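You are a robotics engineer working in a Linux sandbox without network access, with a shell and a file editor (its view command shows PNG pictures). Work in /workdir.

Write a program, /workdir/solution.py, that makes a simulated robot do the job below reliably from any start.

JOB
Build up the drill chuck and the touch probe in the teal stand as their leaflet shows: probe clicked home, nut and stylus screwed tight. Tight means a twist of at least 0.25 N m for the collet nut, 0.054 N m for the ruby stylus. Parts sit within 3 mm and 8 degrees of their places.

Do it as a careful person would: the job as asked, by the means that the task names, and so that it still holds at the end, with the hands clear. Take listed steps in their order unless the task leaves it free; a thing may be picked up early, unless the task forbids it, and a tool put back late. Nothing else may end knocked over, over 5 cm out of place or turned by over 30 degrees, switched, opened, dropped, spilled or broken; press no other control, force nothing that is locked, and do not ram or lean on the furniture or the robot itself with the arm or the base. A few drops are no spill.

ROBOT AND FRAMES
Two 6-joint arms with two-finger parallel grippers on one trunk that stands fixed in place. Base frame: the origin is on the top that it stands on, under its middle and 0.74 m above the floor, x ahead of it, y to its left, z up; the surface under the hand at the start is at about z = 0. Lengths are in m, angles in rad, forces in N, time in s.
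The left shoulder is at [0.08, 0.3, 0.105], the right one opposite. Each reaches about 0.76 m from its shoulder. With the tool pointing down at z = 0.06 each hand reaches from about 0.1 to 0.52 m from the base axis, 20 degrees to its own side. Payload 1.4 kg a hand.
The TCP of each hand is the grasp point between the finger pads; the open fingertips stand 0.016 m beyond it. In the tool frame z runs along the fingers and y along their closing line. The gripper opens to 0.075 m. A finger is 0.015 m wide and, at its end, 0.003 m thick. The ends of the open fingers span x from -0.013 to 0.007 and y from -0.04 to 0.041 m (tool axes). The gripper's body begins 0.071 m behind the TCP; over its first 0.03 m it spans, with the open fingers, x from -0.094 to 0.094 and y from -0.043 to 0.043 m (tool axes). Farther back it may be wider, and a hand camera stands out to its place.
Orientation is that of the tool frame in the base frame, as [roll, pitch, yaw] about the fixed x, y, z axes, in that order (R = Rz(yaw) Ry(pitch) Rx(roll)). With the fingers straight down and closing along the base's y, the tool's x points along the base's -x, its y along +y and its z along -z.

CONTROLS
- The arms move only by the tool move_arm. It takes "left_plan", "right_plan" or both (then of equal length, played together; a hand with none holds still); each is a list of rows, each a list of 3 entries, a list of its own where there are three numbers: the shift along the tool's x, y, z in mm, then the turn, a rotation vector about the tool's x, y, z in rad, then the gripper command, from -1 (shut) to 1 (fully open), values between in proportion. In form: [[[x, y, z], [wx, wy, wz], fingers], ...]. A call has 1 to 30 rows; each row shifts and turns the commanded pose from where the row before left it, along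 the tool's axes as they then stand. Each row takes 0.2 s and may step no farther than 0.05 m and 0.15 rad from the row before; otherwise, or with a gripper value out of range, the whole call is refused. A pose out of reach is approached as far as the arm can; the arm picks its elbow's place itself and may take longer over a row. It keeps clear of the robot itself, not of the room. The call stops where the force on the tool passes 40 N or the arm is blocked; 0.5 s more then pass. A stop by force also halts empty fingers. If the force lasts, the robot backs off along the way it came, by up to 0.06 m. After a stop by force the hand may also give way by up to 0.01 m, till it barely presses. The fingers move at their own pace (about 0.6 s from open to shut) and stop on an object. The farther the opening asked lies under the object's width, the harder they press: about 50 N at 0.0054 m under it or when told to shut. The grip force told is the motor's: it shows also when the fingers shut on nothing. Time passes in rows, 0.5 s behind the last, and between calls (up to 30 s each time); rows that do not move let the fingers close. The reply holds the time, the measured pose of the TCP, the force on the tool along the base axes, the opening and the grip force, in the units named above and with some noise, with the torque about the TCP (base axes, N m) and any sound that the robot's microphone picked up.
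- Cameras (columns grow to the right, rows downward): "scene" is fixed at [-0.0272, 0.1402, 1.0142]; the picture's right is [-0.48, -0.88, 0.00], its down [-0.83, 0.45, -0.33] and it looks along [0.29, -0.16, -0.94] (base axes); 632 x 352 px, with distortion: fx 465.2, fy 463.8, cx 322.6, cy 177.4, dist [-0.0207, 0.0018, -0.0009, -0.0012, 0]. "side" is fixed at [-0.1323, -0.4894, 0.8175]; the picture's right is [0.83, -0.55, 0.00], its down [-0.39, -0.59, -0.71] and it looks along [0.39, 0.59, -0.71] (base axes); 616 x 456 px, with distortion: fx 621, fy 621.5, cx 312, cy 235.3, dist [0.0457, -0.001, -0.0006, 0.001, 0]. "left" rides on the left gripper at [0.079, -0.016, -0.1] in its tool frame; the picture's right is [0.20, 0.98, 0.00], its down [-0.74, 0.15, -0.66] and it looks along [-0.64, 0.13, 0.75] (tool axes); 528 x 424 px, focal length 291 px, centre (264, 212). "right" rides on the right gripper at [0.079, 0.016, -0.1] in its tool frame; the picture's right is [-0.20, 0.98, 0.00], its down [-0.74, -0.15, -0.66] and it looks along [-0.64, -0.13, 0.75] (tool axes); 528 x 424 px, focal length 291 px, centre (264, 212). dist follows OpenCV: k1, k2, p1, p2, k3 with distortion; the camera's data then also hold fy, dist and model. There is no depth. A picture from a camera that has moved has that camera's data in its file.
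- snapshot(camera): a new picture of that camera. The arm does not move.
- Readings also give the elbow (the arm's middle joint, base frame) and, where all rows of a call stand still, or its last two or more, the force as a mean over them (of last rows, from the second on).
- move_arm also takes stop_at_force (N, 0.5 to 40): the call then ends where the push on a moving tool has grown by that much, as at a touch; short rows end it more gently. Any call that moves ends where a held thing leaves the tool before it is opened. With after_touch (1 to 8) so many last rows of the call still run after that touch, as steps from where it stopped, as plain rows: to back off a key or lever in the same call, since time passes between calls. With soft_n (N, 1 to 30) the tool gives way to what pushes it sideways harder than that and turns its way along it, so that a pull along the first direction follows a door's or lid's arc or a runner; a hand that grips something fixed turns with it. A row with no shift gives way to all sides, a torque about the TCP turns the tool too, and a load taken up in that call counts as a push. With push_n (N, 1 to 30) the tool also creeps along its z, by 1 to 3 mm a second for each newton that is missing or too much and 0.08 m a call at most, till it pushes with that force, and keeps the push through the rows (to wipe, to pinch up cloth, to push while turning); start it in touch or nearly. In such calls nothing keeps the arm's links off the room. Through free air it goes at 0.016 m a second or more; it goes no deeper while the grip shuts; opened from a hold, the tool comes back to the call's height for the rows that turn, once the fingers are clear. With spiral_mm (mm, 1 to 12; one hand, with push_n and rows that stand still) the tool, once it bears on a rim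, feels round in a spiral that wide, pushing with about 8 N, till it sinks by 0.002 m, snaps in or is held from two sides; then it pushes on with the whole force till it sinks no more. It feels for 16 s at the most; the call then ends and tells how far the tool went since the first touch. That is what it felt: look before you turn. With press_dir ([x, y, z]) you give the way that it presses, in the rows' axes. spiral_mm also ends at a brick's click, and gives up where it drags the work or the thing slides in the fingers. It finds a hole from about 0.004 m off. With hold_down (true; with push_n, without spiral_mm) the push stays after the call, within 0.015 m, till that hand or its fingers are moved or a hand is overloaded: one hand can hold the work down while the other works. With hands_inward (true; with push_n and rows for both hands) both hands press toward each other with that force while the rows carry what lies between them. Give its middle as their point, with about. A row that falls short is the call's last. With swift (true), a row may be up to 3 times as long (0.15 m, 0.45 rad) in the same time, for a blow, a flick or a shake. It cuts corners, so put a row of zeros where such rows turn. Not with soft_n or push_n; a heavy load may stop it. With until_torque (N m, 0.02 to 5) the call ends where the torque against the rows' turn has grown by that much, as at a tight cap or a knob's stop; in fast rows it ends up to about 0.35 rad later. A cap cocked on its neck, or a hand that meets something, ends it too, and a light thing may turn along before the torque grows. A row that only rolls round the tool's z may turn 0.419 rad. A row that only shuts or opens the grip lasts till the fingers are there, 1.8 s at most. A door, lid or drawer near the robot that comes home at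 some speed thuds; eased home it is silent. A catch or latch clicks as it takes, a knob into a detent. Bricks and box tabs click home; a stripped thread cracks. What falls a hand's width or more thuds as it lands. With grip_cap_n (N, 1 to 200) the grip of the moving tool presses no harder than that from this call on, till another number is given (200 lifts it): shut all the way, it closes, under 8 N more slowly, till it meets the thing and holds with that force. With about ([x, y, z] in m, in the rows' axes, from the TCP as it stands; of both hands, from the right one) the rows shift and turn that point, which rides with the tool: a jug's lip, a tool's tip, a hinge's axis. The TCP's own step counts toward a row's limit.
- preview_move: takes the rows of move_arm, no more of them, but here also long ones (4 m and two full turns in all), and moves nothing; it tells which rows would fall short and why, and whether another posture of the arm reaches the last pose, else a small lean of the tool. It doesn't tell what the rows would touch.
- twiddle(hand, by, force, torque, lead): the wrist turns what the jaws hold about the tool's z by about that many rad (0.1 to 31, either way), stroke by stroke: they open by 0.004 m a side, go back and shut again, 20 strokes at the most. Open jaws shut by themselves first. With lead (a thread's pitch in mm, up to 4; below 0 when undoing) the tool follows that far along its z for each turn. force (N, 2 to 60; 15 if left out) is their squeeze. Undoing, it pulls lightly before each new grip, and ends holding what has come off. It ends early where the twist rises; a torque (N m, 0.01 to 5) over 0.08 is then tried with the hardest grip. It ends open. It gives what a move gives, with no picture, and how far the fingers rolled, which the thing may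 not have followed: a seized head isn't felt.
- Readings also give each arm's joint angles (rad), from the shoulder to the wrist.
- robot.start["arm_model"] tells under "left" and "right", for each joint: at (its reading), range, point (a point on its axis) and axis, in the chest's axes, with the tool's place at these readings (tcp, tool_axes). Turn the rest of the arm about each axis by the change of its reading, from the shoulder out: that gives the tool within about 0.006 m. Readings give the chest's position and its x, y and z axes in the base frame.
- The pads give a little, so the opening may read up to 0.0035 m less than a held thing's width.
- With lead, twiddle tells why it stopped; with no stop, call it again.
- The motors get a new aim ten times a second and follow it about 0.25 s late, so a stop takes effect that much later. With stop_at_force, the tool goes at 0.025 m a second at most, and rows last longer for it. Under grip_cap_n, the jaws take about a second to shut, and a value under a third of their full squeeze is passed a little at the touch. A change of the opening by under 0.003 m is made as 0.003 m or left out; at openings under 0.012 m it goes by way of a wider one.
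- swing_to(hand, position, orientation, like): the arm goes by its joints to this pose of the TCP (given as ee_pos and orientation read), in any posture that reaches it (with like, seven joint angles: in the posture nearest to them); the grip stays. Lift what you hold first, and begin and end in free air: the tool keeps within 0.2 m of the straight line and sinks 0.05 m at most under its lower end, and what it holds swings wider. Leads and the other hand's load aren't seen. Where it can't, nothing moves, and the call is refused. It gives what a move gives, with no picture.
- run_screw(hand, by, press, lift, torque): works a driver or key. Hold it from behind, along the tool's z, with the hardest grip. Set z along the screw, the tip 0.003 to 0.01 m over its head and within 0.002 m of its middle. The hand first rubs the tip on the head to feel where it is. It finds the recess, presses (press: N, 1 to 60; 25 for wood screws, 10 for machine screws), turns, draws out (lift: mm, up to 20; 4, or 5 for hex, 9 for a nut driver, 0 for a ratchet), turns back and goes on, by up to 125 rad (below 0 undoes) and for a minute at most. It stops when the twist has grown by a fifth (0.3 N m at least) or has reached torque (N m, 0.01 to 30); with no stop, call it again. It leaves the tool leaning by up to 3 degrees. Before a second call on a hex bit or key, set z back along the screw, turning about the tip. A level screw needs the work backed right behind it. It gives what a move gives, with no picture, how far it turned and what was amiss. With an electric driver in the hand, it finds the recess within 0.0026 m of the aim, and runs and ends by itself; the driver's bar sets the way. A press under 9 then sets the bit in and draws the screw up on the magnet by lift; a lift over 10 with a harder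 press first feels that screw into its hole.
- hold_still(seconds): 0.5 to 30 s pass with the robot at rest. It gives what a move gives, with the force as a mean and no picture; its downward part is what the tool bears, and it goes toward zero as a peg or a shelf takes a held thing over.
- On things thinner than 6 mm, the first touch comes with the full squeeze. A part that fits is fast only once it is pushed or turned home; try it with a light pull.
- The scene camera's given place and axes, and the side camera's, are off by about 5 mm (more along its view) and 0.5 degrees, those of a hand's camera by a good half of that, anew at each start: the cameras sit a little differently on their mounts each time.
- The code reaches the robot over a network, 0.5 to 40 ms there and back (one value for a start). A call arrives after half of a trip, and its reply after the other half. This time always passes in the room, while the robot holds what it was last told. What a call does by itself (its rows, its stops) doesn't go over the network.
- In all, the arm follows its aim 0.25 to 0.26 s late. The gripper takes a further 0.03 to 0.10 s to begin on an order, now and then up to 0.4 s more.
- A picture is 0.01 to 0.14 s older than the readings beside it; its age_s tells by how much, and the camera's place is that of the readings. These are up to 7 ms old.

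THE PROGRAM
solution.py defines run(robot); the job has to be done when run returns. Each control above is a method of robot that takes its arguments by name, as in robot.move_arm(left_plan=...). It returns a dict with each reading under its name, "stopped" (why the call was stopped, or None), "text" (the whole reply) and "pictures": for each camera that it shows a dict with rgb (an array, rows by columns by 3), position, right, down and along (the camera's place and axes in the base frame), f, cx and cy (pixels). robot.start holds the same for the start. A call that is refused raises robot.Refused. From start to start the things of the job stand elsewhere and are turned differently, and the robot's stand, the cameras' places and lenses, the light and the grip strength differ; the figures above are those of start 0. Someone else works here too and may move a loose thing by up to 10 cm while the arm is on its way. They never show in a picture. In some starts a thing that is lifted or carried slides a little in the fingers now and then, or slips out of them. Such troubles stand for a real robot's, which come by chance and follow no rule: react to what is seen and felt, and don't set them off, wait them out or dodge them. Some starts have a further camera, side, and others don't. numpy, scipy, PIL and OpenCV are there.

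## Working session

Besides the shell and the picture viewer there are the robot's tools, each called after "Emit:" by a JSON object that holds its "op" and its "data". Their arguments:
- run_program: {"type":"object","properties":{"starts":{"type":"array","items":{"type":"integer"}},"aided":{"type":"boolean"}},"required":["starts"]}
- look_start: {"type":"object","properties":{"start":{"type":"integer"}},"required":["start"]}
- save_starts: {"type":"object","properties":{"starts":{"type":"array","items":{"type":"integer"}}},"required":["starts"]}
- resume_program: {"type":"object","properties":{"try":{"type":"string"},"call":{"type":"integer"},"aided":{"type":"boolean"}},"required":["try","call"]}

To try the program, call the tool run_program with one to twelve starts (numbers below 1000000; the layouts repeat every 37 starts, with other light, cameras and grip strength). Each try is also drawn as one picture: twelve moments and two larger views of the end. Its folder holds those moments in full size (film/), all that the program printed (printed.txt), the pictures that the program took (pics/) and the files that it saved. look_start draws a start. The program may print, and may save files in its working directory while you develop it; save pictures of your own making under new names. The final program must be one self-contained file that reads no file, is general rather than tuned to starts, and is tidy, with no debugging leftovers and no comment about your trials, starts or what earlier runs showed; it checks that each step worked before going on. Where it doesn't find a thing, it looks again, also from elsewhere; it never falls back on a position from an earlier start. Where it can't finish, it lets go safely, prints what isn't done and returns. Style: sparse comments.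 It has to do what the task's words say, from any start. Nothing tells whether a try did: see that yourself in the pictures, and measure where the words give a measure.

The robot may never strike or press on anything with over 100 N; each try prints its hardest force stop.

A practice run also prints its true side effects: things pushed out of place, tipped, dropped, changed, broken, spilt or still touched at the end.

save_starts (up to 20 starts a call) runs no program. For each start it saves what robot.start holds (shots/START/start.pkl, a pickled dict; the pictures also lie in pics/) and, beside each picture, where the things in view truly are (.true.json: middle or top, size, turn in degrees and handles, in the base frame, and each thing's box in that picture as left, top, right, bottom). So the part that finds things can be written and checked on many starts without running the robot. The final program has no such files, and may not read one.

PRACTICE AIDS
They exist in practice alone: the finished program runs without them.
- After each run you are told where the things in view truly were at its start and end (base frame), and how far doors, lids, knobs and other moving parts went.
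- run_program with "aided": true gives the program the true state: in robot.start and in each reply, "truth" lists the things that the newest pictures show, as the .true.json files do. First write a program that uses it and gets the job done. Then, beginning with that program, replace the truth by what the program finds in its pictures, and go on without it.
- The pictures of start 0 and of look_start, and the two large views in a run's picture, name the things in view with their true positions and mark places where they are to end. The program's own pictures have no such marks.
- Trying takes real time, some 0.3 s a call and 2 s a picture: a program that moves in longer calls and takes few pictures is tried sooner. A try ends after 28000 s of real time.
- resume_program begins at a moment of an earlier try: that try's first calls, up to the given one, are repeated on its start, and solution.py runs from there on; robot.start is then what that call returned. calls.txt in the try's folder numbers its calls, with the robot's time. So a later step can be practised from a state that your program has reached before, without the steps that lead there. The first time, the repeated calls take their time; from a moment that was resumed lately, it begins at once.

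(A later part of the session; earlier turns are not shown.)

```bash
cd /workdir && cat src/c_view.py src/d_arm.py src/e_cell.py
```

```text
# ---------------------------------------------------------------- pictures

def placed(T, edges):
    return np.hstack([carry(T, edges[:, :3]), edges[:, 3:] @ T[:3, :3].T])


def soft_weight(error, scale):
    return 1 / (1 + (error / scale) ** 2) ** 2


class View:
    """One picture with its camera's pose T and the robot's balls that may hide things in it."""

    def __init__(self, picture, camera, T=None):
        self.camera, self.placed, self.maps = camera, False, {}
        self.rgb = np.asarray(picture["rgb"])
        self.image = cv2.GaussianBlur(self.rgb.astype(np.float32), (0, 0), 0.6)
        self.T = frame(picture["position"], picture["along"], picture["right"]) if T is None else T
        self.focal = np.array([picture["f"], picture.get("fy", picture["f"])])
        self.centre = np.array([picture["cx"], picture["cy"]]) - 0.5
        self.distortion = picture.get("dist")
        self.size = np.array(self.rgb.shape[1::-1])
        self.robot_depth = np.full(self.rgb.shape[:2], 9, np.float32)

    @property
    def eye(self):
        return self.T[:3, 3]

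    def depth(self, points):
        return (points - self.eye) @ self.T[:3, 2]

    def project(self, points):
        c = (points - self.eye) @ self.T[:3, :3]
        x = np.clip(c[..., :2] / np.maximum(c[..., 2:], 1e-3), -9, 9)
        if self.distortion is not None:
            k1, k2, p1, p2, k3 = self.distortion
            r2 = np.minimum((x * x).sum(-1, keepdims=True), 2)
            x = x * (1 + r2 * (k1 + r2 * (k2 + r2 * k3))) + 2 * x[..., :1] * x[..., 1:] * [p1, p2] + (r2 + 2 * x * x) * [p2, p1]
        return x * self.focal + self.centre

    def rays(self, pixels):
        def through(p):
            return np.column_stack([(p - self.centre) / self.focal, np.ones(len(p))]) @ self.T[:3, :3].T
        return through(2 * pixels - self.project(self.eye + through(pixels)))

    def block_out(self, balls):
        balls = balls[self.depth(balls[:, :3]) > 1.2 * balls[:, 3]]
        balls = balls[np.argsort(-self.depth(balls[:, :3]))]
        rims = carry(frame(balls[:, :3], balls[:, :3] - self.eye), circle(0, 0, 0, 1.05, 12)[:, :3])
        rims = balls[:, None, :3] + (rims - balls[:, None, :3]) * balls[:, None, 3:]
        for rim, depth in zip(self.project(rims), self.depth(balls[:, :3])):
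            cv2.fillConvexPoly(self.robot_depth, np.rint(rim).astype(np.int32), float(depth))
        self.robot_depth = cv2.erode(self.robot_depth, np.ones((7, 7)))

    def sample(self, layer, pixels):
        i = np.rint(np.clip(pixels, 0, self.size - 1)).astype(int)
        return layer[i[..., 1], i[..., 0]]

    def sees(self, points, solids):
        pixels, depth = self.project(points), self.depth(points)
        seen = (pixels > 3).all(-1) & (pixels < self.size - 4).all(-1) & (depth > 0.03) & (points[:, 2] > -0.001)
        seen &= self.sample(self.robot_depth, pixels) > depth + 0.012
        for solid in solids:
            seen[seen] = ~solid.hides(points[seen], self.eye)
        return seen

    def edges_of(self, solid, solids):
        edges = placed(solid.T, solid.edges(carry(inv(solid.T), self.eye[None])[0]))
        return edges[self.sees(edges[:, :3], [solid] + [s for s in solids if s is not solid])]

    def crossings(self, edges):
        """Pixels of edge samples, their normals, and how many pixels a shift moves them along those."""
        points = edges[:, :3]
        pixels = self.project(points)
        slopes = np.stack([self.project(points + 1e-5 * axis) - pixels for axis in (X, Y, Z)], -1) / 1e-5
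        along = unit((slopes @ edges[:, 3:, None])[..., 0])
        normals = along[:, ::-1] * [-1, 1]
        return pixels, normals, (normals[:, None] @ slopes)[:, 0]

    def offsets(self, pixels, normals, reach):
        """Distance along each normal to the likeliest colour step, and a weight for it."""
        s = np.arange(-reach - 1.5, reach + 1.6, 0.5)
        profile = 0
        for k in (-1.2, 0, 1.2):
            at = ((pixels + k * normals[:, ::-1] * [1, -1])[:, None] + s[:, None] * normals[:, None]).astype(np.float32)
            profile = profile + cv2.remap(self.image, at[..., 0], at[..., 1], cv2.INTER_CUBIC, borderMode=cv2.BORDER_REPLICATE) / 3
        step = norm(profile[:, 2:] - profile[:, :-2], axis=2)
        s, middle = s[2:-2], step[:, 1:-1]
        score = (middle >= step[:, :-2]) * (middle > step[:, 2:]) * np.sqrt(middle) * np.exp(-(s / reach) ** 2)
        i, j = np.arange(len(pixels)), score.argmax(1)
        a, b, c = step[i, j], step[i, j + 1], step[i, j + 2]
        weight = (score[i, j] > 0) * np.clip((b - 3) / 9, 0, 1)
        return (weight > 0) * (s[j] + 0.25 * (a - c) / np.minimum(a - 2 * b + c, -1e-6)), weight

    def edge_maps(self, blur):
        """How much each pixel looks like an edge, for eight directions of its normal."""
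        if blur in self.maps:
            return self.maps[blur]
        gx, gy = cv2.Sobel(self.image, -1, 1, 0) / 8, cv2.Sobel(self.image, -1, 0, 1) / 8
        maps = []
        for a in np.arange(8, dtype=np.float32) * np.float32(PI / 8):
            c, s = np.cos(a), np.sin(a)
            m = np.maximum(norm(gx * c + gy * s, axis=2) - 1.5 * norm(gy * c - gx * s, axis=2) - 1, 0)
            m = m / (m + 4) * (self.robot_depth > 8)
            maps.append(cv2.GaussianBlur(m, (0, 0), blur) - 0.7 * cv2.GaussianBlur(m, (0, 0), 4 * blur))
        self.maps = {blur: np.array(maps)}
        return self.maps[blur]

    def edge_score(self, maps, edges, poses):
        pixels = self.project(carry(poses, edges[:, :3]))
        along = self.project(carry(poses, edges[:, :3] + MM * edges[:, 3:])) - pixels
        way = np.rint(np.arctan2(along[..., 0], -along[..., 1]) / (PI / 8)).astype(int) % 8
        i = np.rint(np.clip(pixels, 0, self.size - 1)).astype(int)
        return (maps[way, i[..., 1], i[..., 0]] * (np.abs(i - pixels) < 1).all(-1)).mean(-1)

    def aim_at(self, edges, spread, count, random):
        """Searches the camera's likely poses for the one that puts the edges where the picture has them."""
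        coarse, fine = self.edge_maps(3.5), self.edge_maps(1.5)
        steps = random.multivariate_normal(np.zeros(6), 2 * spread, count)
        middle = edges[:, :3].mean(0) - self.eye
        for maps, size in ((coarse, 1), (coarse, 0.6), (fine, 0.3), (fine, 0.15), (fine, 0)):
            best = steps[np.argsort(-self.edge_score(maps, edges, self.T @ inv(nudge(self.T, steps))))[:40]]
            turns = size * random.normal(size=(40, 40, 3)) * 0.03
            shifts = size * random.normal(size=(40, 40, 3)) * 0.004 - np.cross(turns, middle)
            steps = np.vstack([best, (best[:, None] + np.concatenate([shifts, turns], -1)).reshape(-1, 6)])
        self.T = nudge(self.T, best[0])


def solve_edges(J, offset, weight, reach, prior, pull):
    """Robust step that brings edge samples onto the picture's edges; also its information and the share that fits."""
    step = np.zeros(J.shape[1])
    for _ in range(6):
        w = 2 * weight * soft_weight(offset - J @ step, max(reach / 4, 0.6))
        information = J.T @ (J * w[:, None])
        step = np.linalg.solve(information + prior, J.T @ (w * offset) + prior @ pull)
    return step, information, (weight > 0.3) & (np.abs(offset - J @ step) < 1)


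def place_camera(view, stands, solids, expected, spread, reaches):
    """Fits the camera's pose to the stands' edges. Returns their information and which of them fit."""
    information, fits = np.zeros((6, 6)), np.zeros(0, bool)
    for reach in reaches:
        edges = view.edges_of(stands, solids)
        if len(edges) < 25:
            return np.zeros((6, 6)), np.zeros(0, bool)
        pixels, normals, slopes = view.crossings(edges)
        J = -np.hstack([slopes, np.cross(edges[:, :3] - view.eye, slopes)])
        step, information, fits = solve_edges(J, *view.offsets(pixels, normals, reach), reach, inv(spread), gap(view.T, expected))
        view.T = nudge(view.T, step)
    return information, fits


def fit_solid(solid, views, solids, spread, reaches=(5, 3, 2, 2), pivot=0.0, expected=None):
    """Fits a thing's pose to its edges; spread is the doubt in its pose, about the point pivot on its axis.

    Returns the share of the edge samples that fit, their number, and the doubt that remains.
    """
    shift = pose(pivot * Z)
    expected = (solid.T if expected is None else expected) @ shift
    for reach in reaches:
        T, rows = solid.T @ shift, []
        for view in views:
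            edges = view.edges_of(solid, solids)
            if len(edges):
                pixels, normals, slopes = view.crossings(edges)
                rows.append(np.column_stack([slopes, np.cross(edges[:, :3] - T[:3, 3], slopes), *view.offsets(pixels, normals, reach)]))
        if not rows:
            return 0.0, 0, spread
        rows = np.vstack(rows)
        step, information, fits = solve_edges(rows[:, :6], rows[:, 6], rows[:, 7], reach, inv(spread), gap(T, expected))
        solid.T = nudge(T, step) @ inv(shift)
    return fits.mean(), len(fits), inv(information + inv(spread))


# ---------------------------------------------------------------- one arm

# What sets the true arm apart from its readings, each with its usual value and its doubt.
USUAL, DOUBT = np.array(
    [(0, 0.015)] * 3 + [(0, 0.065), (0, 0.04), (0, 0.05)]  # joint zeros
    + [(0.004, 0.015), (0, 0.006), (0, 0.004), (0, 0.007), (-0.016, 0.01), (0, 0.001)]  # shift and turn of the whole reach
    + [(0.0009, 0.0004), (0.002, 0.0012), (0.007, 0.003), (0.009, 0.004)]  # flex per N m
    + [(0.0015, 0.002), (0.002, 0.0015), (-0.002, 0.001), (-0.001, 0.001)]  # play
    + [(0, 0.003)] * 3 + [(0, 0.005)] * 3  # the camera's mount
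    + [(0, 0.006), (0, 0.006), (0, 0.006)]).T  # the shoulder's place and heading
STIFFNESS = np.array([80, 80, 80, 10, 10, 10])
PICTURE_SCATTER = np.diag([4e-4] * 3 + [1.5e-3] * 3) ** 2


def step_sizes(path, shift, turn, joint_turn):
    """The steps of a path in joint space, as multiples of the largest ones allowed."""
    T = chain(path)[-1]
    steps = gap(T[:-1], T[1:])
    return np.maximum.reduce([norm(steps[:, :3], axis=1) / shift, norm(steps[:, 3:], axis=1) / turn,
                              np.abs(np.diff(path, axis=0)).max(1) / joint_turn])


class Arm:
    """Joint angles q are always as read; poses are true ones, after calibration."""

    def __init__(self, cell, name):
        self.cell, self.name = cell, name
        self.side = k = 1 if name == "left" else -1
        self.shoulder = pose([0.06, 0.3 * k, 0.105])
        self.mount = frame([0.0787, -0.0163 * k, -0.1002], [-0.6429, 0.1332 * k, 0.7543], [0.2028 * k, 0.9792, 0])
        self.errors, self.doubt = USUAL.copy(), np.diag(DOUBT ** 2)
        self.sights = []
        self.bias = np.eye(4)
        self.q, self.play = None, np.zeros(6)
        self.load, self.load_pose, self.grasp, self.bearing = None, None, None, 1.0
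        self.push = np.zeros(6)
        self.fingers = 1.0
        self.unsent = np.zeros(3)

    def read(self, reply):
        T = pose(reply[self.name + "_ee_pos"], Rotation.from_euler("xyz", reply[self.name + "_orientation"]).as_rotvec())
        q = joints_for(inv(self.shoulder) @ T)
        if self.q is None:
            self.aim = self.command = q
        else:
            self.play = np.clip(self.play + (q - self.q) / 0.002, -1, 1)
        self.q = q
        self.opening = reply[self.name + "_opening"]
        self.force = np.array(reply[self.name + "_contact_force"])
        self.torque = np.array(reply[self.name + "_wrist_torque"])

    def strain(self, q):
        """How far each of the first twenty errors puts the joints off their readings."""
        frames, eye = chain(np.nan_to_num(q, nan=0.5)), np.eye(6)
        torque = weight_torque(frames, LINK_MASS) - 0.4 * self.effort(frames)
        J = jacobian(frames)
        reach = np.tile(eye, q.shape[:-1] + (1, 1))
        reach[..., :3, 3:] = np.cross(frames[-1][..., None, :3, 3], np.eye(3))
        reach = J.swapaxes(-1, -2) @ np.linalg.solve(J @ J.swapaxes(-1, -2) + 1e-4 * eye, reach)
        return np.concatenate([0 * J + eye, reach, (eye * torque[..., None])[..., 1:5],
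                               (eye * np.tanh(10 * torque[..., None]))[..., [1, 4]], (0 * J + eye * self.play)[..., [0, 5]]], -1)

    def root(self, errors):
        return self.cell.robot_pose @ self.shoulder @ pose([*errors[26:28], 0], errors[28] * Z)

    def lens(self, errors=None):
        return nudge(self.mount, (self.errors if errors is None else errors)[20:26])

    def camera_model(self, q, strain, errors):
        return self.root(errors) @ chain(q + strain @ errors[:20])[-1] @ self.lens(errors)

    def camera_slopes(self, q, strain):
        T = self.camera_model(q, strain, self.errors)
        return T, np.stack([gap(T, self.camera_model(q, strain, self.errors + e)) for e in 1e-5 * np.eye(len(DOUBT))], -1) / 1e-5

    def calibrate(self):
        q, strain, seen, information = map(np.array, zip(*self.sights))
        weight = information @ inv(np.eye(6) + PICTURE_SCATTER @ information)
        for _ in range(2):
            T, J = self.camera_slopes(q, strain)
            miss = gap(T, seen)
            w = weight
            for _ in range(3):
                self.doubt = inv(np.einsum("nia,nij,njb->ab", J, w, J, optimize=True) + np.diag(DOUBT ** -2))
                step = self.doubt @ (np.einsum("nia,nij,nj->a", J, w, miss, optimize=True) + (USUAL - self.errors) / DOUBT ** 2)
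                rest = miss - J @ step
                w = weight / (1 + np.einsum("ni,nij,nj->n", rest, weight, rest) / 25)[:, None, None]
            self.errors = self.errors + step

    def frames(self, q):
        root = self.bias @ self.root(self.errors)
        return [root @ F for F in chain(q + self.strain(q) @ self.errors[:20])]

    @property
    def tool(self):
        return self.frames(self.q)[-1]

    def solve(self, T, roughly=False):
        T = inv(self.bias @ self.root(self.errors)) @ T
        shifted = inv(pose(self.errors[6:9], self.errors[9:12])) @ T
        q = joints_for(shifted) - self.errors[:6]
        for _ in range(0 if roughly else 3):
            known = np.nan_to_num(q, nan=0.5)
            shifted = nudge(shifted, gap(chain(known + self.strain(known) @ self.errors[:20])[-1], T))
            q = joints_for(shifted) - self.errors[:6] + 0 * q
        return q

    def balls(self, q, opening=None):
        """The balls of the links, and those of the hand."""
        frames = self.frames(q)
        links = np.concatenate([moved_balls(frames[j], b) for j, b in LINK_BALLS.items()], -2)
        return links, moved_balls(frames[-1], hand_balls(self.opening if opening is None else opening, self.side))

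    def effort(self, frames):
        """The joint torques that bear the load and make the push."""
        push = (self.push.reshape(2, 3) @ self.cell.robot_pose[:3, :3]).ravel()
        weights = [(6, self.bearing * self.load.mass, carry(self.load_pose, self.load.centre)[0])] if self.load else []
< truncated lines 294-342 >
...ll.ask("preview_move", **{self.name + "_plan": [row]})["text"]

    def move(self, T, speed=0.08, **options):
        step = gap(self.tool, T)
        rows = int(max(norm(step[:3]), 0.15 * norm(step[3:])) / (0.2 * speed)) + 1
        return self.through(glide(self.tool, T, rows), **options)

    def shift(self, by, speed=0.08, **options):
        return self.move(pose(by) @ self.tool, speed, **options)

    def settle(self, T, within=0.0007, tries=8):
        """Leads the aim on until the tool is at T."""
        for _ in range(tries):
            miss = gap(self.tool, T)
            if max(norm(miss[:3]), 0.06 * norm(miss[3:])) < within:
                break
            self.move(T)

    def grip(self, opening, **options):
        self.fingers = np.clip(2 * opening / FULL_OPEN - 1, -1, 1)
        self.follow([self.aim], **options)

    def relax(self):
        """Takes off whatever the arm presses or bears."""
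        self.push, self.bearing = np.zeros(6), 0.0
        self.follow([self.q])

    def resync(self):
        """In free air, a lag beyond the joints' friction means that the command isn't where it is thought to be."""
        lag = self.aim - self.q - 0.003 * self.play
        excess = lag - lag.clip(-0.01, 0.01) * (1 if self.load else 0.7)
        self.aim, self.command = self.aim - excess, self.command - excess


# ---------------------------------------------------------------- the work place

ROOM = 0.36, 0.54
BEYOND_PLATE = [(-90, -410, 0), (75, -272, 36)], [(-110, -800, 0), (90, -410, 75)]
# What the robot's own control keeps the hands out of, going by its readings: boxes round the post and the arms' feet.
BODY = Solid([[(-r, -r, 0), (r, r, z)] for r, z in ((63, 41), (48, 116), (36, 560))]
             + [[(9, y - 112, 0), (111, y + 112, 59)] for y in (-300, 300)])


class Cell:
    """Both arms, what stands round them, and the ways between."""

    def __init__(self, robot):
        self.robot = robot
        self.random = np.random.default_rng(0)
        self.robot_pose = np.eye(4)
        self.arms = [Arm(self, "left"), Arm(self, "right")]
        self.stands = make_stands()
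        self.parts = {name: Part(name) for name in PROFILES}
        self.loose = [self.parts[name] for name in ORDER]
        self.furniture, self.keep_out, self.fixed_cameras = [], [], {}
        self.floor = 0.115
        self.heard = ""
        self.whim, self.handled = 0.0, None
        for arm in self.arms:
            arm.read(robot.start)

    def ask(self, control, **arguments):
        reply = getattr(self.robot, control)(**arguments)
        if "left_ee_pos" in reply:
            self.heard += "".join(line for line in reply["text"].splitlines() if "heard" in line)
            for arm in self.arms:
                arm.read(reply)
            for arm in self.arms:
                if part := arm.load:
                    part.T = arm.tool @ arm.load_pose
                    if arm.opening < arm.grasp.width / 2:
                        arm.load = None
                        for each in self.arms:
                            each.aim = each.command = each.q
                        raise Trouble(f"the {part.name} slipped out of the fingers")
        return reply

    def other(self, arm):
        return self.arms[arm is self.arms[0]]

    def solids(self, *without):
        return [self.stands] + [p for p in self.parts.values() if p.T is not None and p not in without]

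    def room_for(self, balls, without=(), sink=0.0):
        """The least distance of each set of balls from the bench and what stands on it."""
        centres, radii = balls[..., :3], balls[..., 3]
        free = np.minimum.reduce([centres[..., 2] - self.floor + sink, ROOM[0] - centres[..., 0], ROOM[1] - centres[..., 1]])
        for solid in self.solids(*without) + self.furniture + self.keep_out:
            free = np.minimum(free, solid.distance(centres))
        return (free - radii).min(-1)

    def clearance(self, arm, q, opening=None, without=(), alone=False):
        links, hand = arm.balls(q, opening)
        if arm.load and arm.load not in without:
            hand = np.concatenate([hand, moved_balls(arm.frames(q)[-1] @ arm.load_pose, arm.load.balls)], -2)
        moving = np.concatenate([links[..., 5:, :], hand], -2)
        as_read = moved_balls(arm.shoulder @ chain(q)[-1], hand_balls(arm.opening if opening is None else opening, arm.side))
        free = np.minimum.reduce([self.room_for(moving, (arm.load, *without)), outreach(q) - 0.035,
                                  (BODY.distance(as_read[..., :3]) - as_read[..., 3]).min(-1)])
        other = self.other(arm)
        other_links, other_hand = other.balls(other.q)
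        others = other_links[:2] if alone else np.vstack([other_links, other_hand[::3]])
        for a, b in ((hand[..., ::4, :], links[..., :6, :]), (moving[..., ::2, :], others)):
            apart = np.sqrt(np.abs((a[..., :3] ** 2).sum(-1)[..., None] + (b[..., :3] ** 2).sum(-1)[..., None, :]
                                   - 2 * a[..., :3] @ b[..., :3].swapaxes(-1, -2)))
            free = np.minimum(free, (apart - a[..., 3:] - b[..., None, :, 3]).min((-1, -2)) - 0.02)
        return free - (0.02, 0.01, 0.005, 0)[min(len(arm.sights), 3)]

    def travel(self, arm, goal, pace=1.0):
        """Takes an arm to these joint angles. False if there is no free way."""
        for _ in range(3 * (slack(goal) > -0.01)):
            way = Router(self, arm, goal).way()
            if way is None:
                break
            stopped = arm.follow(arm.rows_through(way[1:], pace))
            if not stopped:
                arm.resync()
                return True
            say('  travel stopped', arm.name, stopped)  #D
            if stopped != "out of reach":
                raise Trouble(f"the {arm.name} arm was stopped on its way: {stopped}")
        return False

    def picture(self, camera, T=None):
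        view = View(self.ask("snapshot", camera=camera)["pictures"][camera], camera, T)
        if T is None:
            view.T = self.robot_pose @ view.T
        view.block_out(np.vstack([balls for arm in self.arms for balls in arm.balls(arm.q)]))
        return view

    def look(self, arm, wait=0.5):
        if wait:
            self.ask("hold_still", seconds=wait)
        view = self.picture(arm.name, arm.tool @ arm.lens())
        view.q, view.strain = arm.q, arm.strain(arm.q)
        self.place(arm, view)
        arm.bias = view.T @ inv(arm.camera_model(view.q, view.strain, arm.errors))
        if arm.load:
            arm.load.T = arm.tool @ arm.load_pose
        return view

    def place(self, arm, view):
        """Finds where a hand's picture was taken by the stands' edges in it, which adds to the arm's calibration."""
        expected, J = arm.camera_slopes(view.q, view.strain)
        spread = J @ arm.doubt @ J.T + PICTURE_SCATTER * (1 + 9 * norm(arm.effort(chain(view.q))))
        distance = np.clip(self.stands.distance(expected[None, :3, 3], 1)[0], 0.08, 0.25)
        doubt = 290 * np.sqrt(np.trace(spread[3:, 3:]) + np.trace(spread[:3, :3]) / distance ** 2)
        solids = self.solids() + self.furniture
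        for search in (doubt > 4, 1, 2):
            view.T = expected
            edges = view.edges_of(self.stands, solids)
            if search and len(edges) > 60:
                view.aim_at(edges[::len(edges) // 100 + 1], search * spread, int(np.clip(30 * doubt ** 2, 1000, 25000)), self.random)
            information, fits = place_camera(view, self.stands, solids, expected, spread, (6, 4, 3, 2, 2) if search else (4, 3, 2))
            miss = gap(expected, view.T)
            if fits.sum() > min(20 + 5 * doubt, 120) and fits.mean() > (0.8 if search else 0.7) and miss @ inv(spread) @ miss < 60:
                view.placed = True
                arm.sights.append((view.q, view.strain, view.T, information))
                arm.calibrate()
                return
        view.T = expected

    def viewpoints(self, arm, target, near, far, count, steepest=0.25):
        """Joint angles from which the hand's camera has the target in its picture, above the fingers."""
        r, n = self.random, 12000
        ways = unit(r.normal(size=(n, 3)))
        ways[:, 2] = np.abs(ways[:, 2])
        cameras = frame(target + ways * r.uniform(near, far, (n, 1)), -ways, r.normal(size=(n, 3)))
        cameras = cameras @ pose(turn=r.uniform([-0.4, -0.35, 0], [-0.2, 0.35, 0], (n, 3)))
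        q = arm.solve(cameras[ways[:, 2] > steepest] @ inv(arm.lens()), roughly=True)
        q = q[slack(q) > 0.06]
        q = q[nimbleness(q) > 0.08][:3 * count] if len(q) else q
        return q[self.clearance(arm, q) > 0.025][:count] if len(q) else q

    def sight_of(self, arm, q, points, without=()):
        """Which points the hand's camera would see from q."""
        T = arm.frames(q)[-1] @ arm.lens()
        x, y, depth = carry(inv(T), points).T
        seen = (depth > 0.04) & (np.abs(x) < 0.85 * depth) & (y > -0.68 * depth) & (y < 0.4 * depth)
        seen &= (y < -0.2 * depth) | (np.abs(x) < 0.2 * depth) | (np.abs(x) > 0.55 * depth + y)
        for solid in self.solids(*without) + self.furniture:
            seen[seen] = ~solid.hides(points[seen], T[:3, 3])
        other = self.other(arm)
        links, hand = other.balls(other.q)
        balls = np.vstack([links, hand[hand[:, 3] > 0.004]])
        rays, to_balls = points[seen] - T[:3, 3], balls[:, :3] - T[:3, 3]
        along = unit(rays) @ to_balls.T
        seen[seen] = ~((along > 0) & (along < norm(rays, axis=1)[:, None])
                       & ((to_balls ** 2).sum(1) - along ** 2 < balls[:, 3] ** 2)).any(1)
        return seen

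    def observe(self, arm, points, others=(), near=0.15, steepest=0.1, without=()):
        """A placed picture of these points, from another side than the other views; None if there is none."""
        middle, marks = points.mean(0), self.stands.own_edges[::12, :3]
        q = np.vstack([self.viewpoints(arm, middle - [0, 0, down], a, b, 40, steepest)
                       for down, a, b in ((0, near, 0.25), (0.03, 0.2, 0.33), (0.03, 0.3, 0.5))])
        if not len(q):
            return None
        rays = middle - (arm.frames(q)[-1] @ arm.lens())[:, :3, 3]
        seen = np.array([self.sight_of(arm, one, np.vstack([points, marks]), without) for one in q])
        score = seen[:, :len(points)].mean(1) ** 2 * np.minimum(seen[:, len(points):].sum(1) / 16, 1) ** 2
        score *= (1.2 - np.abs(unit(rays)[:, 2]) ** 2) / (0.1 + norm(rays, axis=1)) / (1 + 0.1 * np.abs(q - arm.q).max(1))
        for view in others:
            score *= 1.1 - (unit(rays[:, :2]) @ unit((middle - view.eye)[:2])) ** 2
        for i in np.argsort(-score)[:4]:
            if score[i] > 0 and self.travel(arm, q[i]):
                view = self.look(arm)
                if view.placed:
                    return view
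        return None


class Router:
    """Finds a free way in joint space."""

    def __init__(self, cell, arm, goal):
        self.cell, self.arm, self.random = cell, arm, cell.random
        self.ends = np.array([arm.q, goal])
        self.end_room = cell.clearance(arm, self.ends) - 0.002

    def advance(self, a, b):
        """As far as the straight move from a to b is free."""
        way = np.linspace(a, b, int(np.abs(b - a).max() / 0.025) + 2)
        for i in range(0, len(way), 16):
            q = way[i:i + 16]
            need = np.minimum(0.016, (self.end_room + 0.025 * np.abs(q[:, None] - self.ends).max(-1)).min(1))
            blocked = self.cell.clearance(self.arm, q) < need
            if blocked.any():
                return way[max(i + blocked.argmax() - 2, 0)]
        return b

    def free(self, a, b):
        return self.advance(a, b) is b

    def grow(self, tree, towards):
        branch = min(tree, key=lambda branch: norm((branch[-1] - towards) * [2, 2, 1.5, 1, 0.7, 0.7]))
        tree.append(branch + [self.advance(branch[-1], towards)])
        return tree[-1]

    def explore(self):
        """Trees of ways grow from both ends until they meet."""
        start, goal = self.ends
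        if self.free(start, goal):
            return [start, goal]
        trees = [[start]], [[goal]]
        for turn in range(240):
            mine, theirs = trees[turn % 2], trees[1 - turn % 2]
            near = mine[self.random.integers(len(mine))][-1] if turn % 4 < 2 else start + self.random.random() * (goal - start)
            vias = np.clip(near + (0.25 + turn / 300) * self.random.normal(size=(8, 6)), LOW + 0.05, HIGH - 0.05)
            branch = self.grow(mine, vias[np.minimum(self.cell.clearance(self.arm, vias), 0.04).argmax()])
            other = self.grow(theirs, branch[-1])
            if other[-1] is branch[-1]:
                rest, way = (branch + other[-2::-1])[::1 - 2 * (turn % 2)], [start]
                while len(rest) > 1:
                    rest = rest[next(i for i in range(len(rest) - 1, 0, -1) if i == 1 or self.free(rest[0], rest[i])):]
                    way.append(rest[0])
                return way
        return None

    def risk(self, a, b):
        """How long a load is on the way from a to b, weighed by what it would do if it fell."""
        q = np.linspace(*np.broadcast_arrays(a, b), 7)
        T = self.arm.root(self.arm.errors) @ chain(q)[-1]
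        steps, (x, y, z) = gap(T[:-1], T[1:]), np.moveaxis((T[:-1] + T[1:])[..., :3, 3] / 2, -1, 0)
        length = np.sqrt((steps ** 2) @ np.repeat([1, 0.1], 3) + 0.01 * (np.diff(q, axis=0) ** 2).sum(-1))
        return (length * (1 + (z / 0.08) ** 2 * (1 + 2 * (ramp(x, 0.04, 0.16) + ramp(-y, 0.12, 0.28) + ramp(-x, 0.14, 0.3))))).sum(0)

    def keep_low(self, way):
        while len(way) < 6:
            i = np.argmax([self.risk(a, b) for a, b in zip(way, way[1:])])
            way.insert(i + 1, (way[i] + way[i + 1]) / 2)
        for size in np.geomspace(0.25, 0.04, 14):
            for i in range(1, len(way) - 1):
                before, after = way[i - 1], way[i + 1]
                towards = before + self.random.random((60, 1)) * (after - before)
                tries = way[i] + 0.7 * self.random.random((60, 1)) ** 2 * (towards - way[i]) + 0.5 * size * self.random.normal(size=(60, 6))
                tries = np.vstack([way[i], tries.clip(LOW + 0.03, HIGH - 0.03)])
                risk = self.risk(before, tries) + self.risk(tries, after)
                tries = tries[np.argsort(risk)[:(risk < risk[0]).sum()]]
                for q in tries[self.cell.clearance(self.arm, tries) > 0.016][:3] if len(tries) else ():
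                    if self.free(before, q) and self.free(q, after):
                        way[i] = q
                        break
        return way

    def way(self):
        way = self.explore()
        if way is None or not self.arm.load:
            return way
        ways = [way] + [self.explore() or way for _ in range(4 * (len(way) > 2))]
        return self.keep_low(min(ways, key=lambda way: sum(map(self.risk, way, way[1:]))))
```

```bash
cd /workdir && sed -n 112,175p src/d_arm.py; cat src/f_survey.py
```

```text
        frames = self.frames(q)
        links = np.concatenate([moved_balls(frames[j], b) for j, b in LINK_BALLS.items()], -2)
        return links, moved_balls(frames[-1], hand_balls(self.opening if opening is None else opening, self.side))

    def effort(self, frames):
        """The joint torques that bear the load and make the push."""
        push = (self.push.reshape(2, 3) @ self.cell.robot_pose[:3, :3]).ravel()
        weights = [(6, self.bearing * self.load.mass, carry(self.load_pose, self.load.centre)[0])] if self.load else []
        return push @ jacobian(frames) - weight_torque(frames, weights)

    def row(self, A, B):
        """The row from one commanded pose to the next. Shifts are taken in tenths of a mm, so the rest is carried on."""
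        wanted = B[:3, 3] - A[:3, 3] + self.unsent
        shift = (wanted @ A[:3, :3] / MM).round(1)
        self.unsent = wanted - A[:3, :3] @ shift * MM
        return [shift.tolist(), rotvec(inv(A) @ B).tolist(), float(self.fingers)]

    def follow(self, path, **options):
        """Plays a list of joint aims, a row each. Returns why it stopped short, or None."""
        self.aim = path[-1]
        path = np.vstack([self.command, np.clip(path + self.effort(chain(np.array(path))) / STIFFNESS, LOW - 0.02, HIGH + 0.02)])
        pieces = step_sizes(path, 0.04, 0.12, 0.16).astype(int) + 1
        path = np.vstack([np.linspace(a, b, n + 1)[1:] for a, b, n in zip(path, path[1:], pieces)])
        for i in range(0, len(path), 30):
            commands = np.vstack([self.command, path[i:i + 30]])
            T = chain(commands)[-1]
            self.command = commands[-1]
            reply = self.cell.ask("move_arm", **{self.name + "_plan": list(map(self.row, T, T[1:]))}, **options)
            if reply["stopped"] or "out of reach" in reply["text"]:
                self.aim = self.command = self.q
                return reply["stopped"] or "out of reach"
        return None

    def rows_through(self, corners, pace=1.0):
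        """Joint aims along straight joint moves from the present aim, easing in and out."""
        corners = np.vstack([self.aim, corners])
        fine = np.vstack([corners[:1]] + [np.linspace(a, b, 21)[1:] for a, b in zip(corners, corners[1:])])
        length = np.r_[0, np.cumsum(step_sizes(fine, 0.03, 0.095, 0.12) / pace + 1e-9)]
        t = np.linspace(0, 1, int(length[-1]) + 2)[1:]
        at = length[-1] * (t - 0.4 * np.sin(2 * PI * t) / (2 * PI))
        return np.column_stack([np.interp(at, length, column) for column in fine.T])

    def through(self, poses, **options):
        """Leads the tool through these poses, a row each; the aim keeps its lead over the readings."""
        q = self.solve(np.concatenate([self.tool[None], poses]))
        if slack(q).min() < -0.025:
            raise Trouble(f"the {self.name} arm can't reach that far")
        return self.follow(self.aim + q[1:] - q[0], **options)

    def reaches(self, T):
        """Whether the robot's own control, which keeps a margin round its body, lets the tool go straight to T."""
        q = self.solve(np.array([self.tool, T]))
        if slack(q).min() < -0.025:
            return False
        step = inv(chain(self.command)[-1]) @ chain(self.command + q[1] - q[0])[-1]
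        row = [(step[:3, 3] / MM).tolist(), rotvec(step).tolist(), float(self.fingers)]
        return "fall short" not in self.cell.ask("preview_move", **{self.name + "_plan": [row]})["text"]

    def move(self, T, speed=0.08, **options):
        step = gap(self.tool, T)
        rows = int(max(norm(step[:3]), 0.15 * norm(step[3:])) / (0.2 * speed)) + 1
        return self.through(glide(self.tool, T, rows), **options)

    def shift(self, by, speed=0.08, **options):


# ---------------------------------------------------------------- getting to know the place

RESTING = np.array([0, -0.6, 0.1, -0.3, 0, 0])
LEAFLET_LEAN, LEAFLET_STRIPS = spin(Y, PI / 6), [(-0.22, 0.22), (-0.68, -0.42)]


def find_stands(view):
    """The stands' pose in the frame that the view's pose is given in, or None."""
    stands = make_stands()
    red, green, blue = np.moveaxis(np.log(view.image + 8), -1, 0)
    places = grid(np.arange(0.1, 0.5, 0.006), np.arange(-0.5, 0.55, 0.006), [0])
    spots = np.array([(0, 0, 72), (24, 0, 72), (-24, 0, 72), (27, 25, 72), (-27, 25, 72), (27, -25, 72), (-27, -25, 72)]) * MM
    teal = np.sort(view.sample(np.minimum(green, blue) - red, view.project(places[:, None] + spots)), 1)[:, 2]
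    places = places[np.argsort(-teal)[:500]]
    poses = pose(places[:, None], np.radians(np.arange(-30, 31, 2))[:, None] * Z).reshape(-1, 4, 4)
    stands.T = pose(places.mean(0))
    edges = stands.own_edges[~stands.hides(carry(stands.T, stands.own_edges[:, :3]), view.eye)]
    stands.T = poses[view.edge_score(view.edge_maps(1.2), edges[::len(edges) // 150 + 1], poses).argmax()]
    share, count, _ = fit_solid(stands, [view], [], np.diag([0.01, 0.01, 0.004, 0.005, 0.005, 0.03]) ** 2, (3, 3, 2, 2))
    return stands.T if share > 0.75 and count > 300 else None


def find_leaflet(views, y_from, y_to):
    """A leaning leaflet, or None."""
    sheet = Solid([(0, -212, 0), (60, 212, 307)], edges=outline([(0, -211, 6), (0, 211, 6), (0, 211, 307), (0, -211, 307)], 9))
    x, y, yaw = grid(np.arange(0.09, 0.27, 0.006), np.arange(y_from, y_to, 0.008), np.radians(np.arange(-16, 17, 2))).T
    poses = pose(np.column_stack([x, y, 0 * x]), yaw[:, None] * Z) @ LEAFLET_LEAN
    sheet.T = poses[sum(view.edge_score(view.edge_maps(1.5), sheet.own_edges[::2], poses) for view in views).argmax()]
    share, count, _ = fit_solid(sheet, views, [], np.diag([0.01, 0.01, 0.002, 0.003, 0.01, 0.03]) ** 2, (3, 2, 2))
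    return sheet if share * count > 35 and share > 0.6 else None


def fit_leaflets(cell, views):
    for i, strip in enumerate(LEAFLET_STRIPS, 2):
        sheet = find_leaflet([view for view in views if view.camera in cell.fixed_cameras], *strip)
        if sheet:
            fit_solid(sheet, views, [cell.stands], np.diag([0.006, 0.006, 0.001, 0.002, 0.003, 0.015]) ** 2, (9, 6, 4, 3))
            cell.furniture[i] = sheet
        say('  leaflet', sheet and mm(sheet.T[:3, 3]))  #D


def find_place(cell):
    """Raises the hands, and finds the stands and what else must be kept clear of."""
    for arm in cell.arms:
        arm.follow(arm.rows_through([arm.q - [0, 0.3, 0, 0, 0, 0]]))
    for headings in ((0.55, -0.55), (-0.7, -0.55), (0.55, 0.7), (0.0, 0.0)):
        for arm, heading in zip(cell.arms, headings):
            arm.follow(arm.rows_through([RESTING + [heading, 0, 0, 0, 0, 0]]))
        cell.ask("hold_still", seconds=0.5)
        views = [cell.picture(name) for name in ("scene", "side") if name in cell.robot.start["pictures"]]
        found = [(view, T) for view in views for T in [find_stands(view)] if T is not None]
        if found:
            break
    else:
        raise Trouble("the teal stand was not found")
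    T = found[0][1]
    cell.robot_pose = inv(frame(T[:3, 3] * [1, 1, 0], Z, T[:3, 0]))
    for view, T in found:
        view.T = inv(T) @ view.T
    views = [view for view, _ in found]
    cell.fixed_cameras = {view.camera: view.T for view in views}
    mounts = [[(15, y - 106, 0), (105, y + 106, 6)] for y in (-300, 300)]
    feet = [(60, y, 0, 70, 46, 46) for y in (-300, 300)]
    post = Solid(mounts, [(0, 0, 0, 35, 57, 57), (0, 0, 35, 110, 42, 42), (0, 0, 110, 560, 30, 30), *feet], cell.robot_pose, dark=True)
    cell.keep_out = [Solid(cones=[(0, 0, 560, 900, 170, 170)], T=cell.robot_pose)]
    # Until a leaflet is made out, the whole strip where it may stand is kept clear.
    strips = [Solid([(0, a / MM - 210, 0), (60, b / MM + 210, 307)], T=pose([0.14, 0, 0]) @ LEAFLET_LEAN) for a, b in LEAFLET_STRIPS]
    cell.furniture = [post, Solid(BEYOND_PLATE), *strips]
    fit_leaflets(cell, views)
    return views


def rest(cell, arm):
    """Takes an arm up and out of the way."""
    away = np.sign(cell.robot_pose[1, 3] + 0.3 * arm.side + 0.06 * arm.side)
    for heading in (0.7 * away, 0.4 * away, 0, -0.4 * away):
        q = RESTING + [heading, 0, 0, 0, 0, 0]
        if np.abs(arm.q - q).max() < 0.05 or cell.clearance(arm, q) > 0.03 and cell.travel(arm, q):
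            return


def survey(cell, counts):
    """Pictures from both hands that between them calibrate the arms and show the whole bench."""
    spots = grid(np.arange(-0.28, 0.18, 0.035), np.arange(-0.32, 0.35, 0.035), [0.02])
    spots = spots[np.minimum.reduce([s.distance(spots) for s in [cell.stands] + cell.furniture]) > 0.008]
    marks = cell.stands.own_edges[::16, :3]
    shown, views = np.zeros(len(spots)), []
    for arm, count in zip(cell.arms, counts):
        for _ in range(count):
            targets = spots[np.argsort(shown + 0.3 * cell.random.random(len(spots)))[:6]] * cell.random.uniform(0, 0.8, (6, 1))
            q = np.vstack([cell.viewpoints(arm, target, 0.22, 0.42, 15, 0.4) for target in targets])
            if not len(q):
                continue
            T, J = arm.camera_slopes(q, arm.strain(q))
            learnt = np.linalg.slogdet(np.eye(6) + J @ arm.doubt @ J.swapaxes(1, 2) @ inv(PICTURE_SCATTER))[1]
            seen = np.array([cell.sight_of(arm, one, np.vstack([spots, marks])) for one in q])
            sharp = seen[:, :len(spots)] * np.minimum(1, 0.33 / norm(spots - T[:, None, :3, 3], axis=-1)) ** 2
            marked = np.minimum(seen[:, len(spots):].sum(1) / (14 if arm.sights else 24), 1) ** 2
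            score = marked * (learnt + 3) + 0.08 * sharp @ 0.3 ** shown - 1.5 * np.abs(q - arm.q).max(1)
            for i in np.argsort(-score)[:5]:
                if cell.travel(arm, q[i]):
                    views.append(cell.look(arm))
                    shown += sharp[i]
                    break
        rest(cell, arm)
        for view in views:
            if view.camera == arm.name and not view.placed:
                cell.place(arm, view)
    return [view for view in views if view.placed]
```

```bash
cd /workdir && cat src/g_find.py
```

```text
# ---------------------------------------------------------------- finding the parts

BENCH = (-0.31, -0.37), (0.2, 0.4)
PROPPED = np.radians([14, 28, 42, 56, 70, 80, 100, 110, 124, 138, 152, 166])


def cover(view, solids):
    """For each pixel, the height from which on nothing known stands before a point seen there."""
    width, height = view.size
    rays = view.rays(grid(np.arange(1, height, 3), np.arange(1, width, 3))[:, ::-1].astype(float))
    levels = np.full(len(rays), 9, np.float32)
    for level in (0.001, 0.011, 0.021, 0.04, 0.075):
        todo = np.flatnonzero((levels == 9) & (rays[:, 2] < -0.1))
        points = view.eye + rays[todo] * ((level - view.eye[2]) / rays[todo, 2:])
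        free = (points[:, 0] > -0.335) & (points[:, 0] < 0.38) & (np.abs(points[:, 1]) < 0.55)
        for solid in solids:
            hidden = np.flatnonzero(free)[solid.hides(points[free], view.eye)]
            free[hidden] = False
            levels[todo[hidden]] -= solid.dark
        levels[todo[free]] = level
    levels = cv2.resize(levels.reshape(len(range(1, height, 3)), -1), (width, height), interpolation=cv2.INTER_NEAREST)
    return np.where(view.robot_depth > 8, cv2.dilate(levels, np.ones((5, 5))), 9)


def colour_evidence(view, solids):
    """For each material, how much a pixel speaks for it rather than for the bench or a known thing; last, the cover."""
    levels = cover(view, solids)
    bare = levels < 0.005
    if bare.sum() < 500:
        return np.full((6, *levels.shape), 9, np.float32)
    tone = np.log(view.image + 6)
    red, green, blue = np.moveaxis(tone - np.median(tone[bare], 0), -1, 0)
    light, cold, greenish = (red + green + blue) / 3, blue - red, green - (red + blue) / 2
    is_blue = ramp(cold, 0.95, 1.25) * ramp(greenish, 0.2, 0.12)
    is_teal = ramp(cold, 0.6, 0.85) * ramp(greenish, 0.08, 0.16)
    is_gold = ramp(cold, -0.15, -0.35) * ramp(greenish, 0.06, 0.16)
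    is_ruby = ramp(greenish, -0.15, -0.3)
    is_grey = ramp(cold, 0.15, 0.35) * ramp(cold, 1.2, 0.95) * (1 - is_ruby)
    is_dark = ramp(light, -0.2, -0.5) * np.maximum(is_grey, ramp(light, -0.9, -1.2)) * (1 - is_teal)
    is_brown = 1 - np.maximum.reduce([ramp(cold, 0.15, 0.35), is_gold, is_ruby, is_dark])
    match = np.array([is_grey * (1 - 0.3 * is_dark) * (1 - is_teal), np.maximum(is_dark, 0.4 * is_grey), is_blue, is_gold, is_ruby])
    usual = np.where(bare, is_brown, np.maximum(is_grey * (1 - is_dark), is_teal))
    return np.concatenate([match * (1 - usual) - (1 - match) * (0.4 + 0.6 * usual), levels[None]]).astype(np.float32)


def weigh(view, evidence, material, points):
    """The evidence for the materials at these points and how far it counts, each by the view's sharpness there."""
    pixels, depth = view.project(points), view.depth(points)
    x, y = np.moveaxis(np.rint(np.clip(pixels, 0, view.size - 1)).astype(int), -1, 0)
    weight = (np.abs(pixels - view.size / 2) < view.size / 2).all(-1) * (depth > 0.04) * np.minimum(view.focal[0] / 1000 / depth, 1)
    weight *= points[..., 2] > evidence[-1, y, x] - 0.005
    return weight * evidence[material, y, x], weight


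def colour_score(part, poses, views, evidence, every=1, only=None):
    total, count, beside = 0, 0.1 * len(views), np.arange(0, 48, every) % 3 == 0
    for view, maps in zip(views, evidence):
        eye = ((view.eye - poses[:, :3, 3])[:, None] @ poses[:, :3, :3])[:, 0] - part.middle * Z
        i = np.rint(np.arccos(unit(eye)[:, 2]) * 12 / PI).astype(int)
        points = carry(poses @ spin(Z, np.arctan2(eye[:, 1], eye[:, 0])), part.spots[i, ::every])
        material = part.spot_material[i, ::every]
        votes, weights = np.array(weigh(view, maps, material, points)) * (1 if only is None else 2 * (material == only))
        share = part.area[i] / part.area.max()
        total += share * (votes[:, ~beside].mean(1) - 0.7 * np.maximum(votes[:, beside], 0).mean(1))
        count += share * weights[:, ~beside].mean(1)
    return total / count


def likely_poses(cell, part, views, evidence, around, reach, leans):
    """The poses at these leans that the pictures' colours speak for most, best first. An unusual lean needs a prop."""
    pitch, solids, poses = min(0.007, part.r.max() / 2), cell.solids(part) + cell.furniture, []
    places = grid(*(np.arange(a, b, pitch) for a, b in zip(*BENCH)), [0])
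    places = places[norm(places[:, :2] - around[:2], axis=1) < reach]
    telling = [np.array([(maps[part.own] + maps[part.material].max(0)) / 2, maps[-1]]) for maps in evidence]

    def scores(guesses, every=1):
        return colour_score(part, part.at_rest(*guesses.T, lean), views, evidence, every)

    for lean in leans if len(places) else ():
        headings = np.arange(24 if np.sin(lean) > 0.1 else 1) * PI / 12
        height = (part.r * np.sin(lean) + (part.mark - part.z) * np.cos(lean)).max()
        marks = places + (ground(places) + height)[:, None] * Z
        free = np.minimum.reduce([solid.distance(marks) for solid in solids]) > 0.4 * part.radius(part.mark)
        votes, weights = sum(np.array(weigh(view, maps, 0, marks)) for view, maps in zip(views, telling))
        marks = marks[np.argsort(-votes / (weights + 0.1 * len(views)) - 9 * free)[:300 if lean in part.rests else 80]]
        guesses = np.vstack([marks * [1, 1, 0] + heading * Z for heading in headings])
        guesses = guesses[np.argsort(-scores(guesses, 4))[:500]]
        guesses = guesses[np.argsort(-scores(guesses))]
        for _ in range(3):
            best = guesses[0]
            guesses = np.vstack([guesses[(norm(guesses[:, :2] - best[:2], axis=1) > 0.015) | (np.cos(guesses[:, 2] - best[2]) < 0.8)], best])
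            for size in (1, 0.4):
                tries = np.vstack([best, best + size * cell.random.normal(size=(60, 3)) * [pitch / 2, pitch / 2, 0.12]])
                best = tries[scores(tries).argmax()]
            T = part.at_rest(*best, lean)
            poses += [T] * bool(lean in part.rests or touches_something(cell, part, T))
    return [poses[i] for i in np.argsort(-colour_score(part, np.array(poses), views, evidence))] if poses else []


def touches_something(cell, part, T):
    return min(solid.distance(carry(T, part.skin)).min() for solid in cell.solids(part) + cell.furniture) < 0.004


def rest_doubt(T):
    turn = np.diag([0.03, 0.03, 0.06] if np.sin(tilt(T)) > 0.1 else [0.01] * 3) ** 2
    return np.block([[np.diag([0.003, 0.003, 0.001]) ** 2, 0 * turn], [0 * turn, turn]])


def locate(cell, part, views, around=np.zeros(3), reach=1.0, first=(), propped=True):
    """Looks for a part in the pictures, to begin with in the poses first. Its pose is None afterwards if they don't show it."""
    solids = cell.solids(part) + cell.furniture
    evidence = [colour_evidence(view, solids) for view in views]

    def fit(T):
        part.T = T
        share, count, _ = fit_solid(part, views, solids, rest_doubt(T), (7, 5, 3, 2, 2), part.middle)
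        share *= count / (count + 2 * len(views) + 10)
        colour, own = (colour_score(part, part.T[None], views, evidence, only=only)[0] for only in (None, part.own))
        say('     fit', part.name, mm(part.T[:3, 3]), part.T[:3, 2].round(2), np.round([colour, own, share, count], 2)) if share > .5 and colour > 0 else 0  #D
        return (colour + share if share > 0.55 and own > -0.1 and colour > 0.02 else -1), part.T

    def fit_propped(T):
        part.T = T
        refit(cell, part, views, spread_in(T, 0.002, 0.0015 / norm([part.middle - part.z[0], part.r.max()]) + 0.04))
        score, T = fit(part.T)
        return score - 0.06, T

    def best_of(*results):
        return max(results, key=lambda result: result[0])

    best = best_of((-1, None), *map(fit, first))
    if best[0] < 0:
        poses = likely_poses(cell, part, views, evidence, around, reach, part.rests)[:7]
        shaken = [nudge(T, cell.random.multivariate_normal(np.zeros(6), rest_doubt(T))) for T in poses[:2] for _ in range(2)]
        best = best_of(best, *map(fit, poses + shaken))
        if propped and (best[0] < 0 or touches_something(cell, part, best[1])):
            where = (around, reach) if best[0] < 0 else (best[1][:3, 3], 0.09)
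            best = best_of(best, *map(fit_propped, likely_poses(cell, part, views, evidence, *where, PROPPED)[:8]))
    part.T = best[1] if best[0] > 0 else None


def spread_in(T, shifts, turns):
    """Doubt in a pose, from its sizes along and about the axes of the frame T."""
    R = np.kron(np.eye(2), T[:3, :3])
    return R @ np.diag(np.r_[np.broadcast_to(shifts, 3), np.broadcast_to(turns, 3)] ** 2) @ R.T


def refit(cell, part, views, spread, pivot=None):
    """Finds a part anew near where it is thought to be. Returns the share of its outline that fits."""
    solids, expected = cell.solids(part) + cell.furniture, part.T
    shift = pose((part.middle if pivot is None else pivot) * Z)
    shown = [(view, placed(inv(expected), view.edges_of(part, solids))) for view in views]
    shown = [(view, edges[::len(edges) // 80 + 1]) for view, edges in shown if len(edges) > 5]
    if not shown:
        return 0.0
    steps = cell.random.multivariate_normal(np.zeros(6), 2 * spread, 1500)
    for blur, size in ((2.5, 0.4), (1.2, 0.2), (1.2, 0.1), (1.2, 0)):
        poses = nudge(expected @ shift, steps) @ inv(shift)
        score = np.mean([view.edge_score(view.edge_maps(blur), edges, poses) for view, edges in shown], 0)
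        best = steps[np.argsort(0.0006 * (steps @ inv(spread) * steps).sum(1) - score)[:25]]
        steps = np.vstack([best, np.tile(best, (30, 1)) + size * cell.random.multivariate_normal(np.zeros(6), spread, 750)])
    results = []
    for step in [np.zeros(6), *best[:9:3]]:
        part.T = nudge(expected @ shift, step) @ inv(shift)
        share, count, _ = fit_solid(part, views, solids, spread, (4, 3, 2, 2), shift[2, 3], expected)
        results.append((share * count / (count + 5), part.T))
    share, T = max(results, key=lambda result: result[0])
    part.T = frame(T[:3, 3], T[:3, 2], expected[:3, 0])
    return share


def take_stock(cell, part, views, around=np.zeros(3), reach=1.0):
    """Finds a part in new pictures, and with it the loose ones that are not where they were."""
    fit_leaflets(cell, views)
    missing = [part]
    for other in cell.loose:
        if other is not part and other.T is not None and sum(len(v.edges_of(other, cell.solids() + cell.furniture)) for v in views) > 60:
            thought = other.T
            if refit(cell, other, views, rest_doubt(thought) / 3) < 0.45:
                missing.append(other)
            other.T = thought
    last_seen = [one.T for one in missing]
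    for one in missing:
        one.T = None
    for one, T in sorted(zip(missing, last_seen), key=lambda pair: -pair[0].mass):
        if one is part:
            locate(cell, part, views, around, reach, known_places(cell, part))
        else:
            locate(cell, one, views, T[:3, 3], 0.15)
            one.T = T if one.T is None else one.T


def known_places(cell, part):
    """The part's seat, if its turn has come, and the hole in the plate that is made for it."""
    places = [pose(PLATE_HOLES[part.name])] if part.name in PLATE_HOLES else []
    if part is cell.loose[0]:
        seat = Seat(cell, part)
        places += [seat.at(height) for height in (seat.home, seat.release + 0.004)]
    return places


def search(cell, part):
    """Takes new pictures until they show a part: first of the place where it was last, then of the whole bench."""
    def from_afar():
        return [cell.picture(name, T) for name, T in cell.fixed_cameras.items()]

    around = None if part.T is None else part.T[:3, 3]
    part.T, cell.floor, views = None, 0.055, []
    say(' search', part.name, around)  #D
    try:
        if around is not None:
            spots = around * [1, 1, 0] + grid(*[np.linspace(-0.09, 0.09, 7)] * 2, [0.025])
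            for arm in cell.arms:
                views += filter(None, [cell.observe(arm, spots, views, 0.22, 0.6)])
                rest(cell, arm)
            take_stock(cell, part, views + from_afar(), around, 0.17)
        for _ in range(3):
            if part.T is None:
                views = survey(cell, (4, 4))
                take_stock(cell, part, views + from_afar())
    finally:
        cell.floor = 0
    check(cell, cell.robot.truth, [p.name for p in cell.loose])  #D
    if part.T is None:
        raise Trouble(f"the {part.name} was not found")
```

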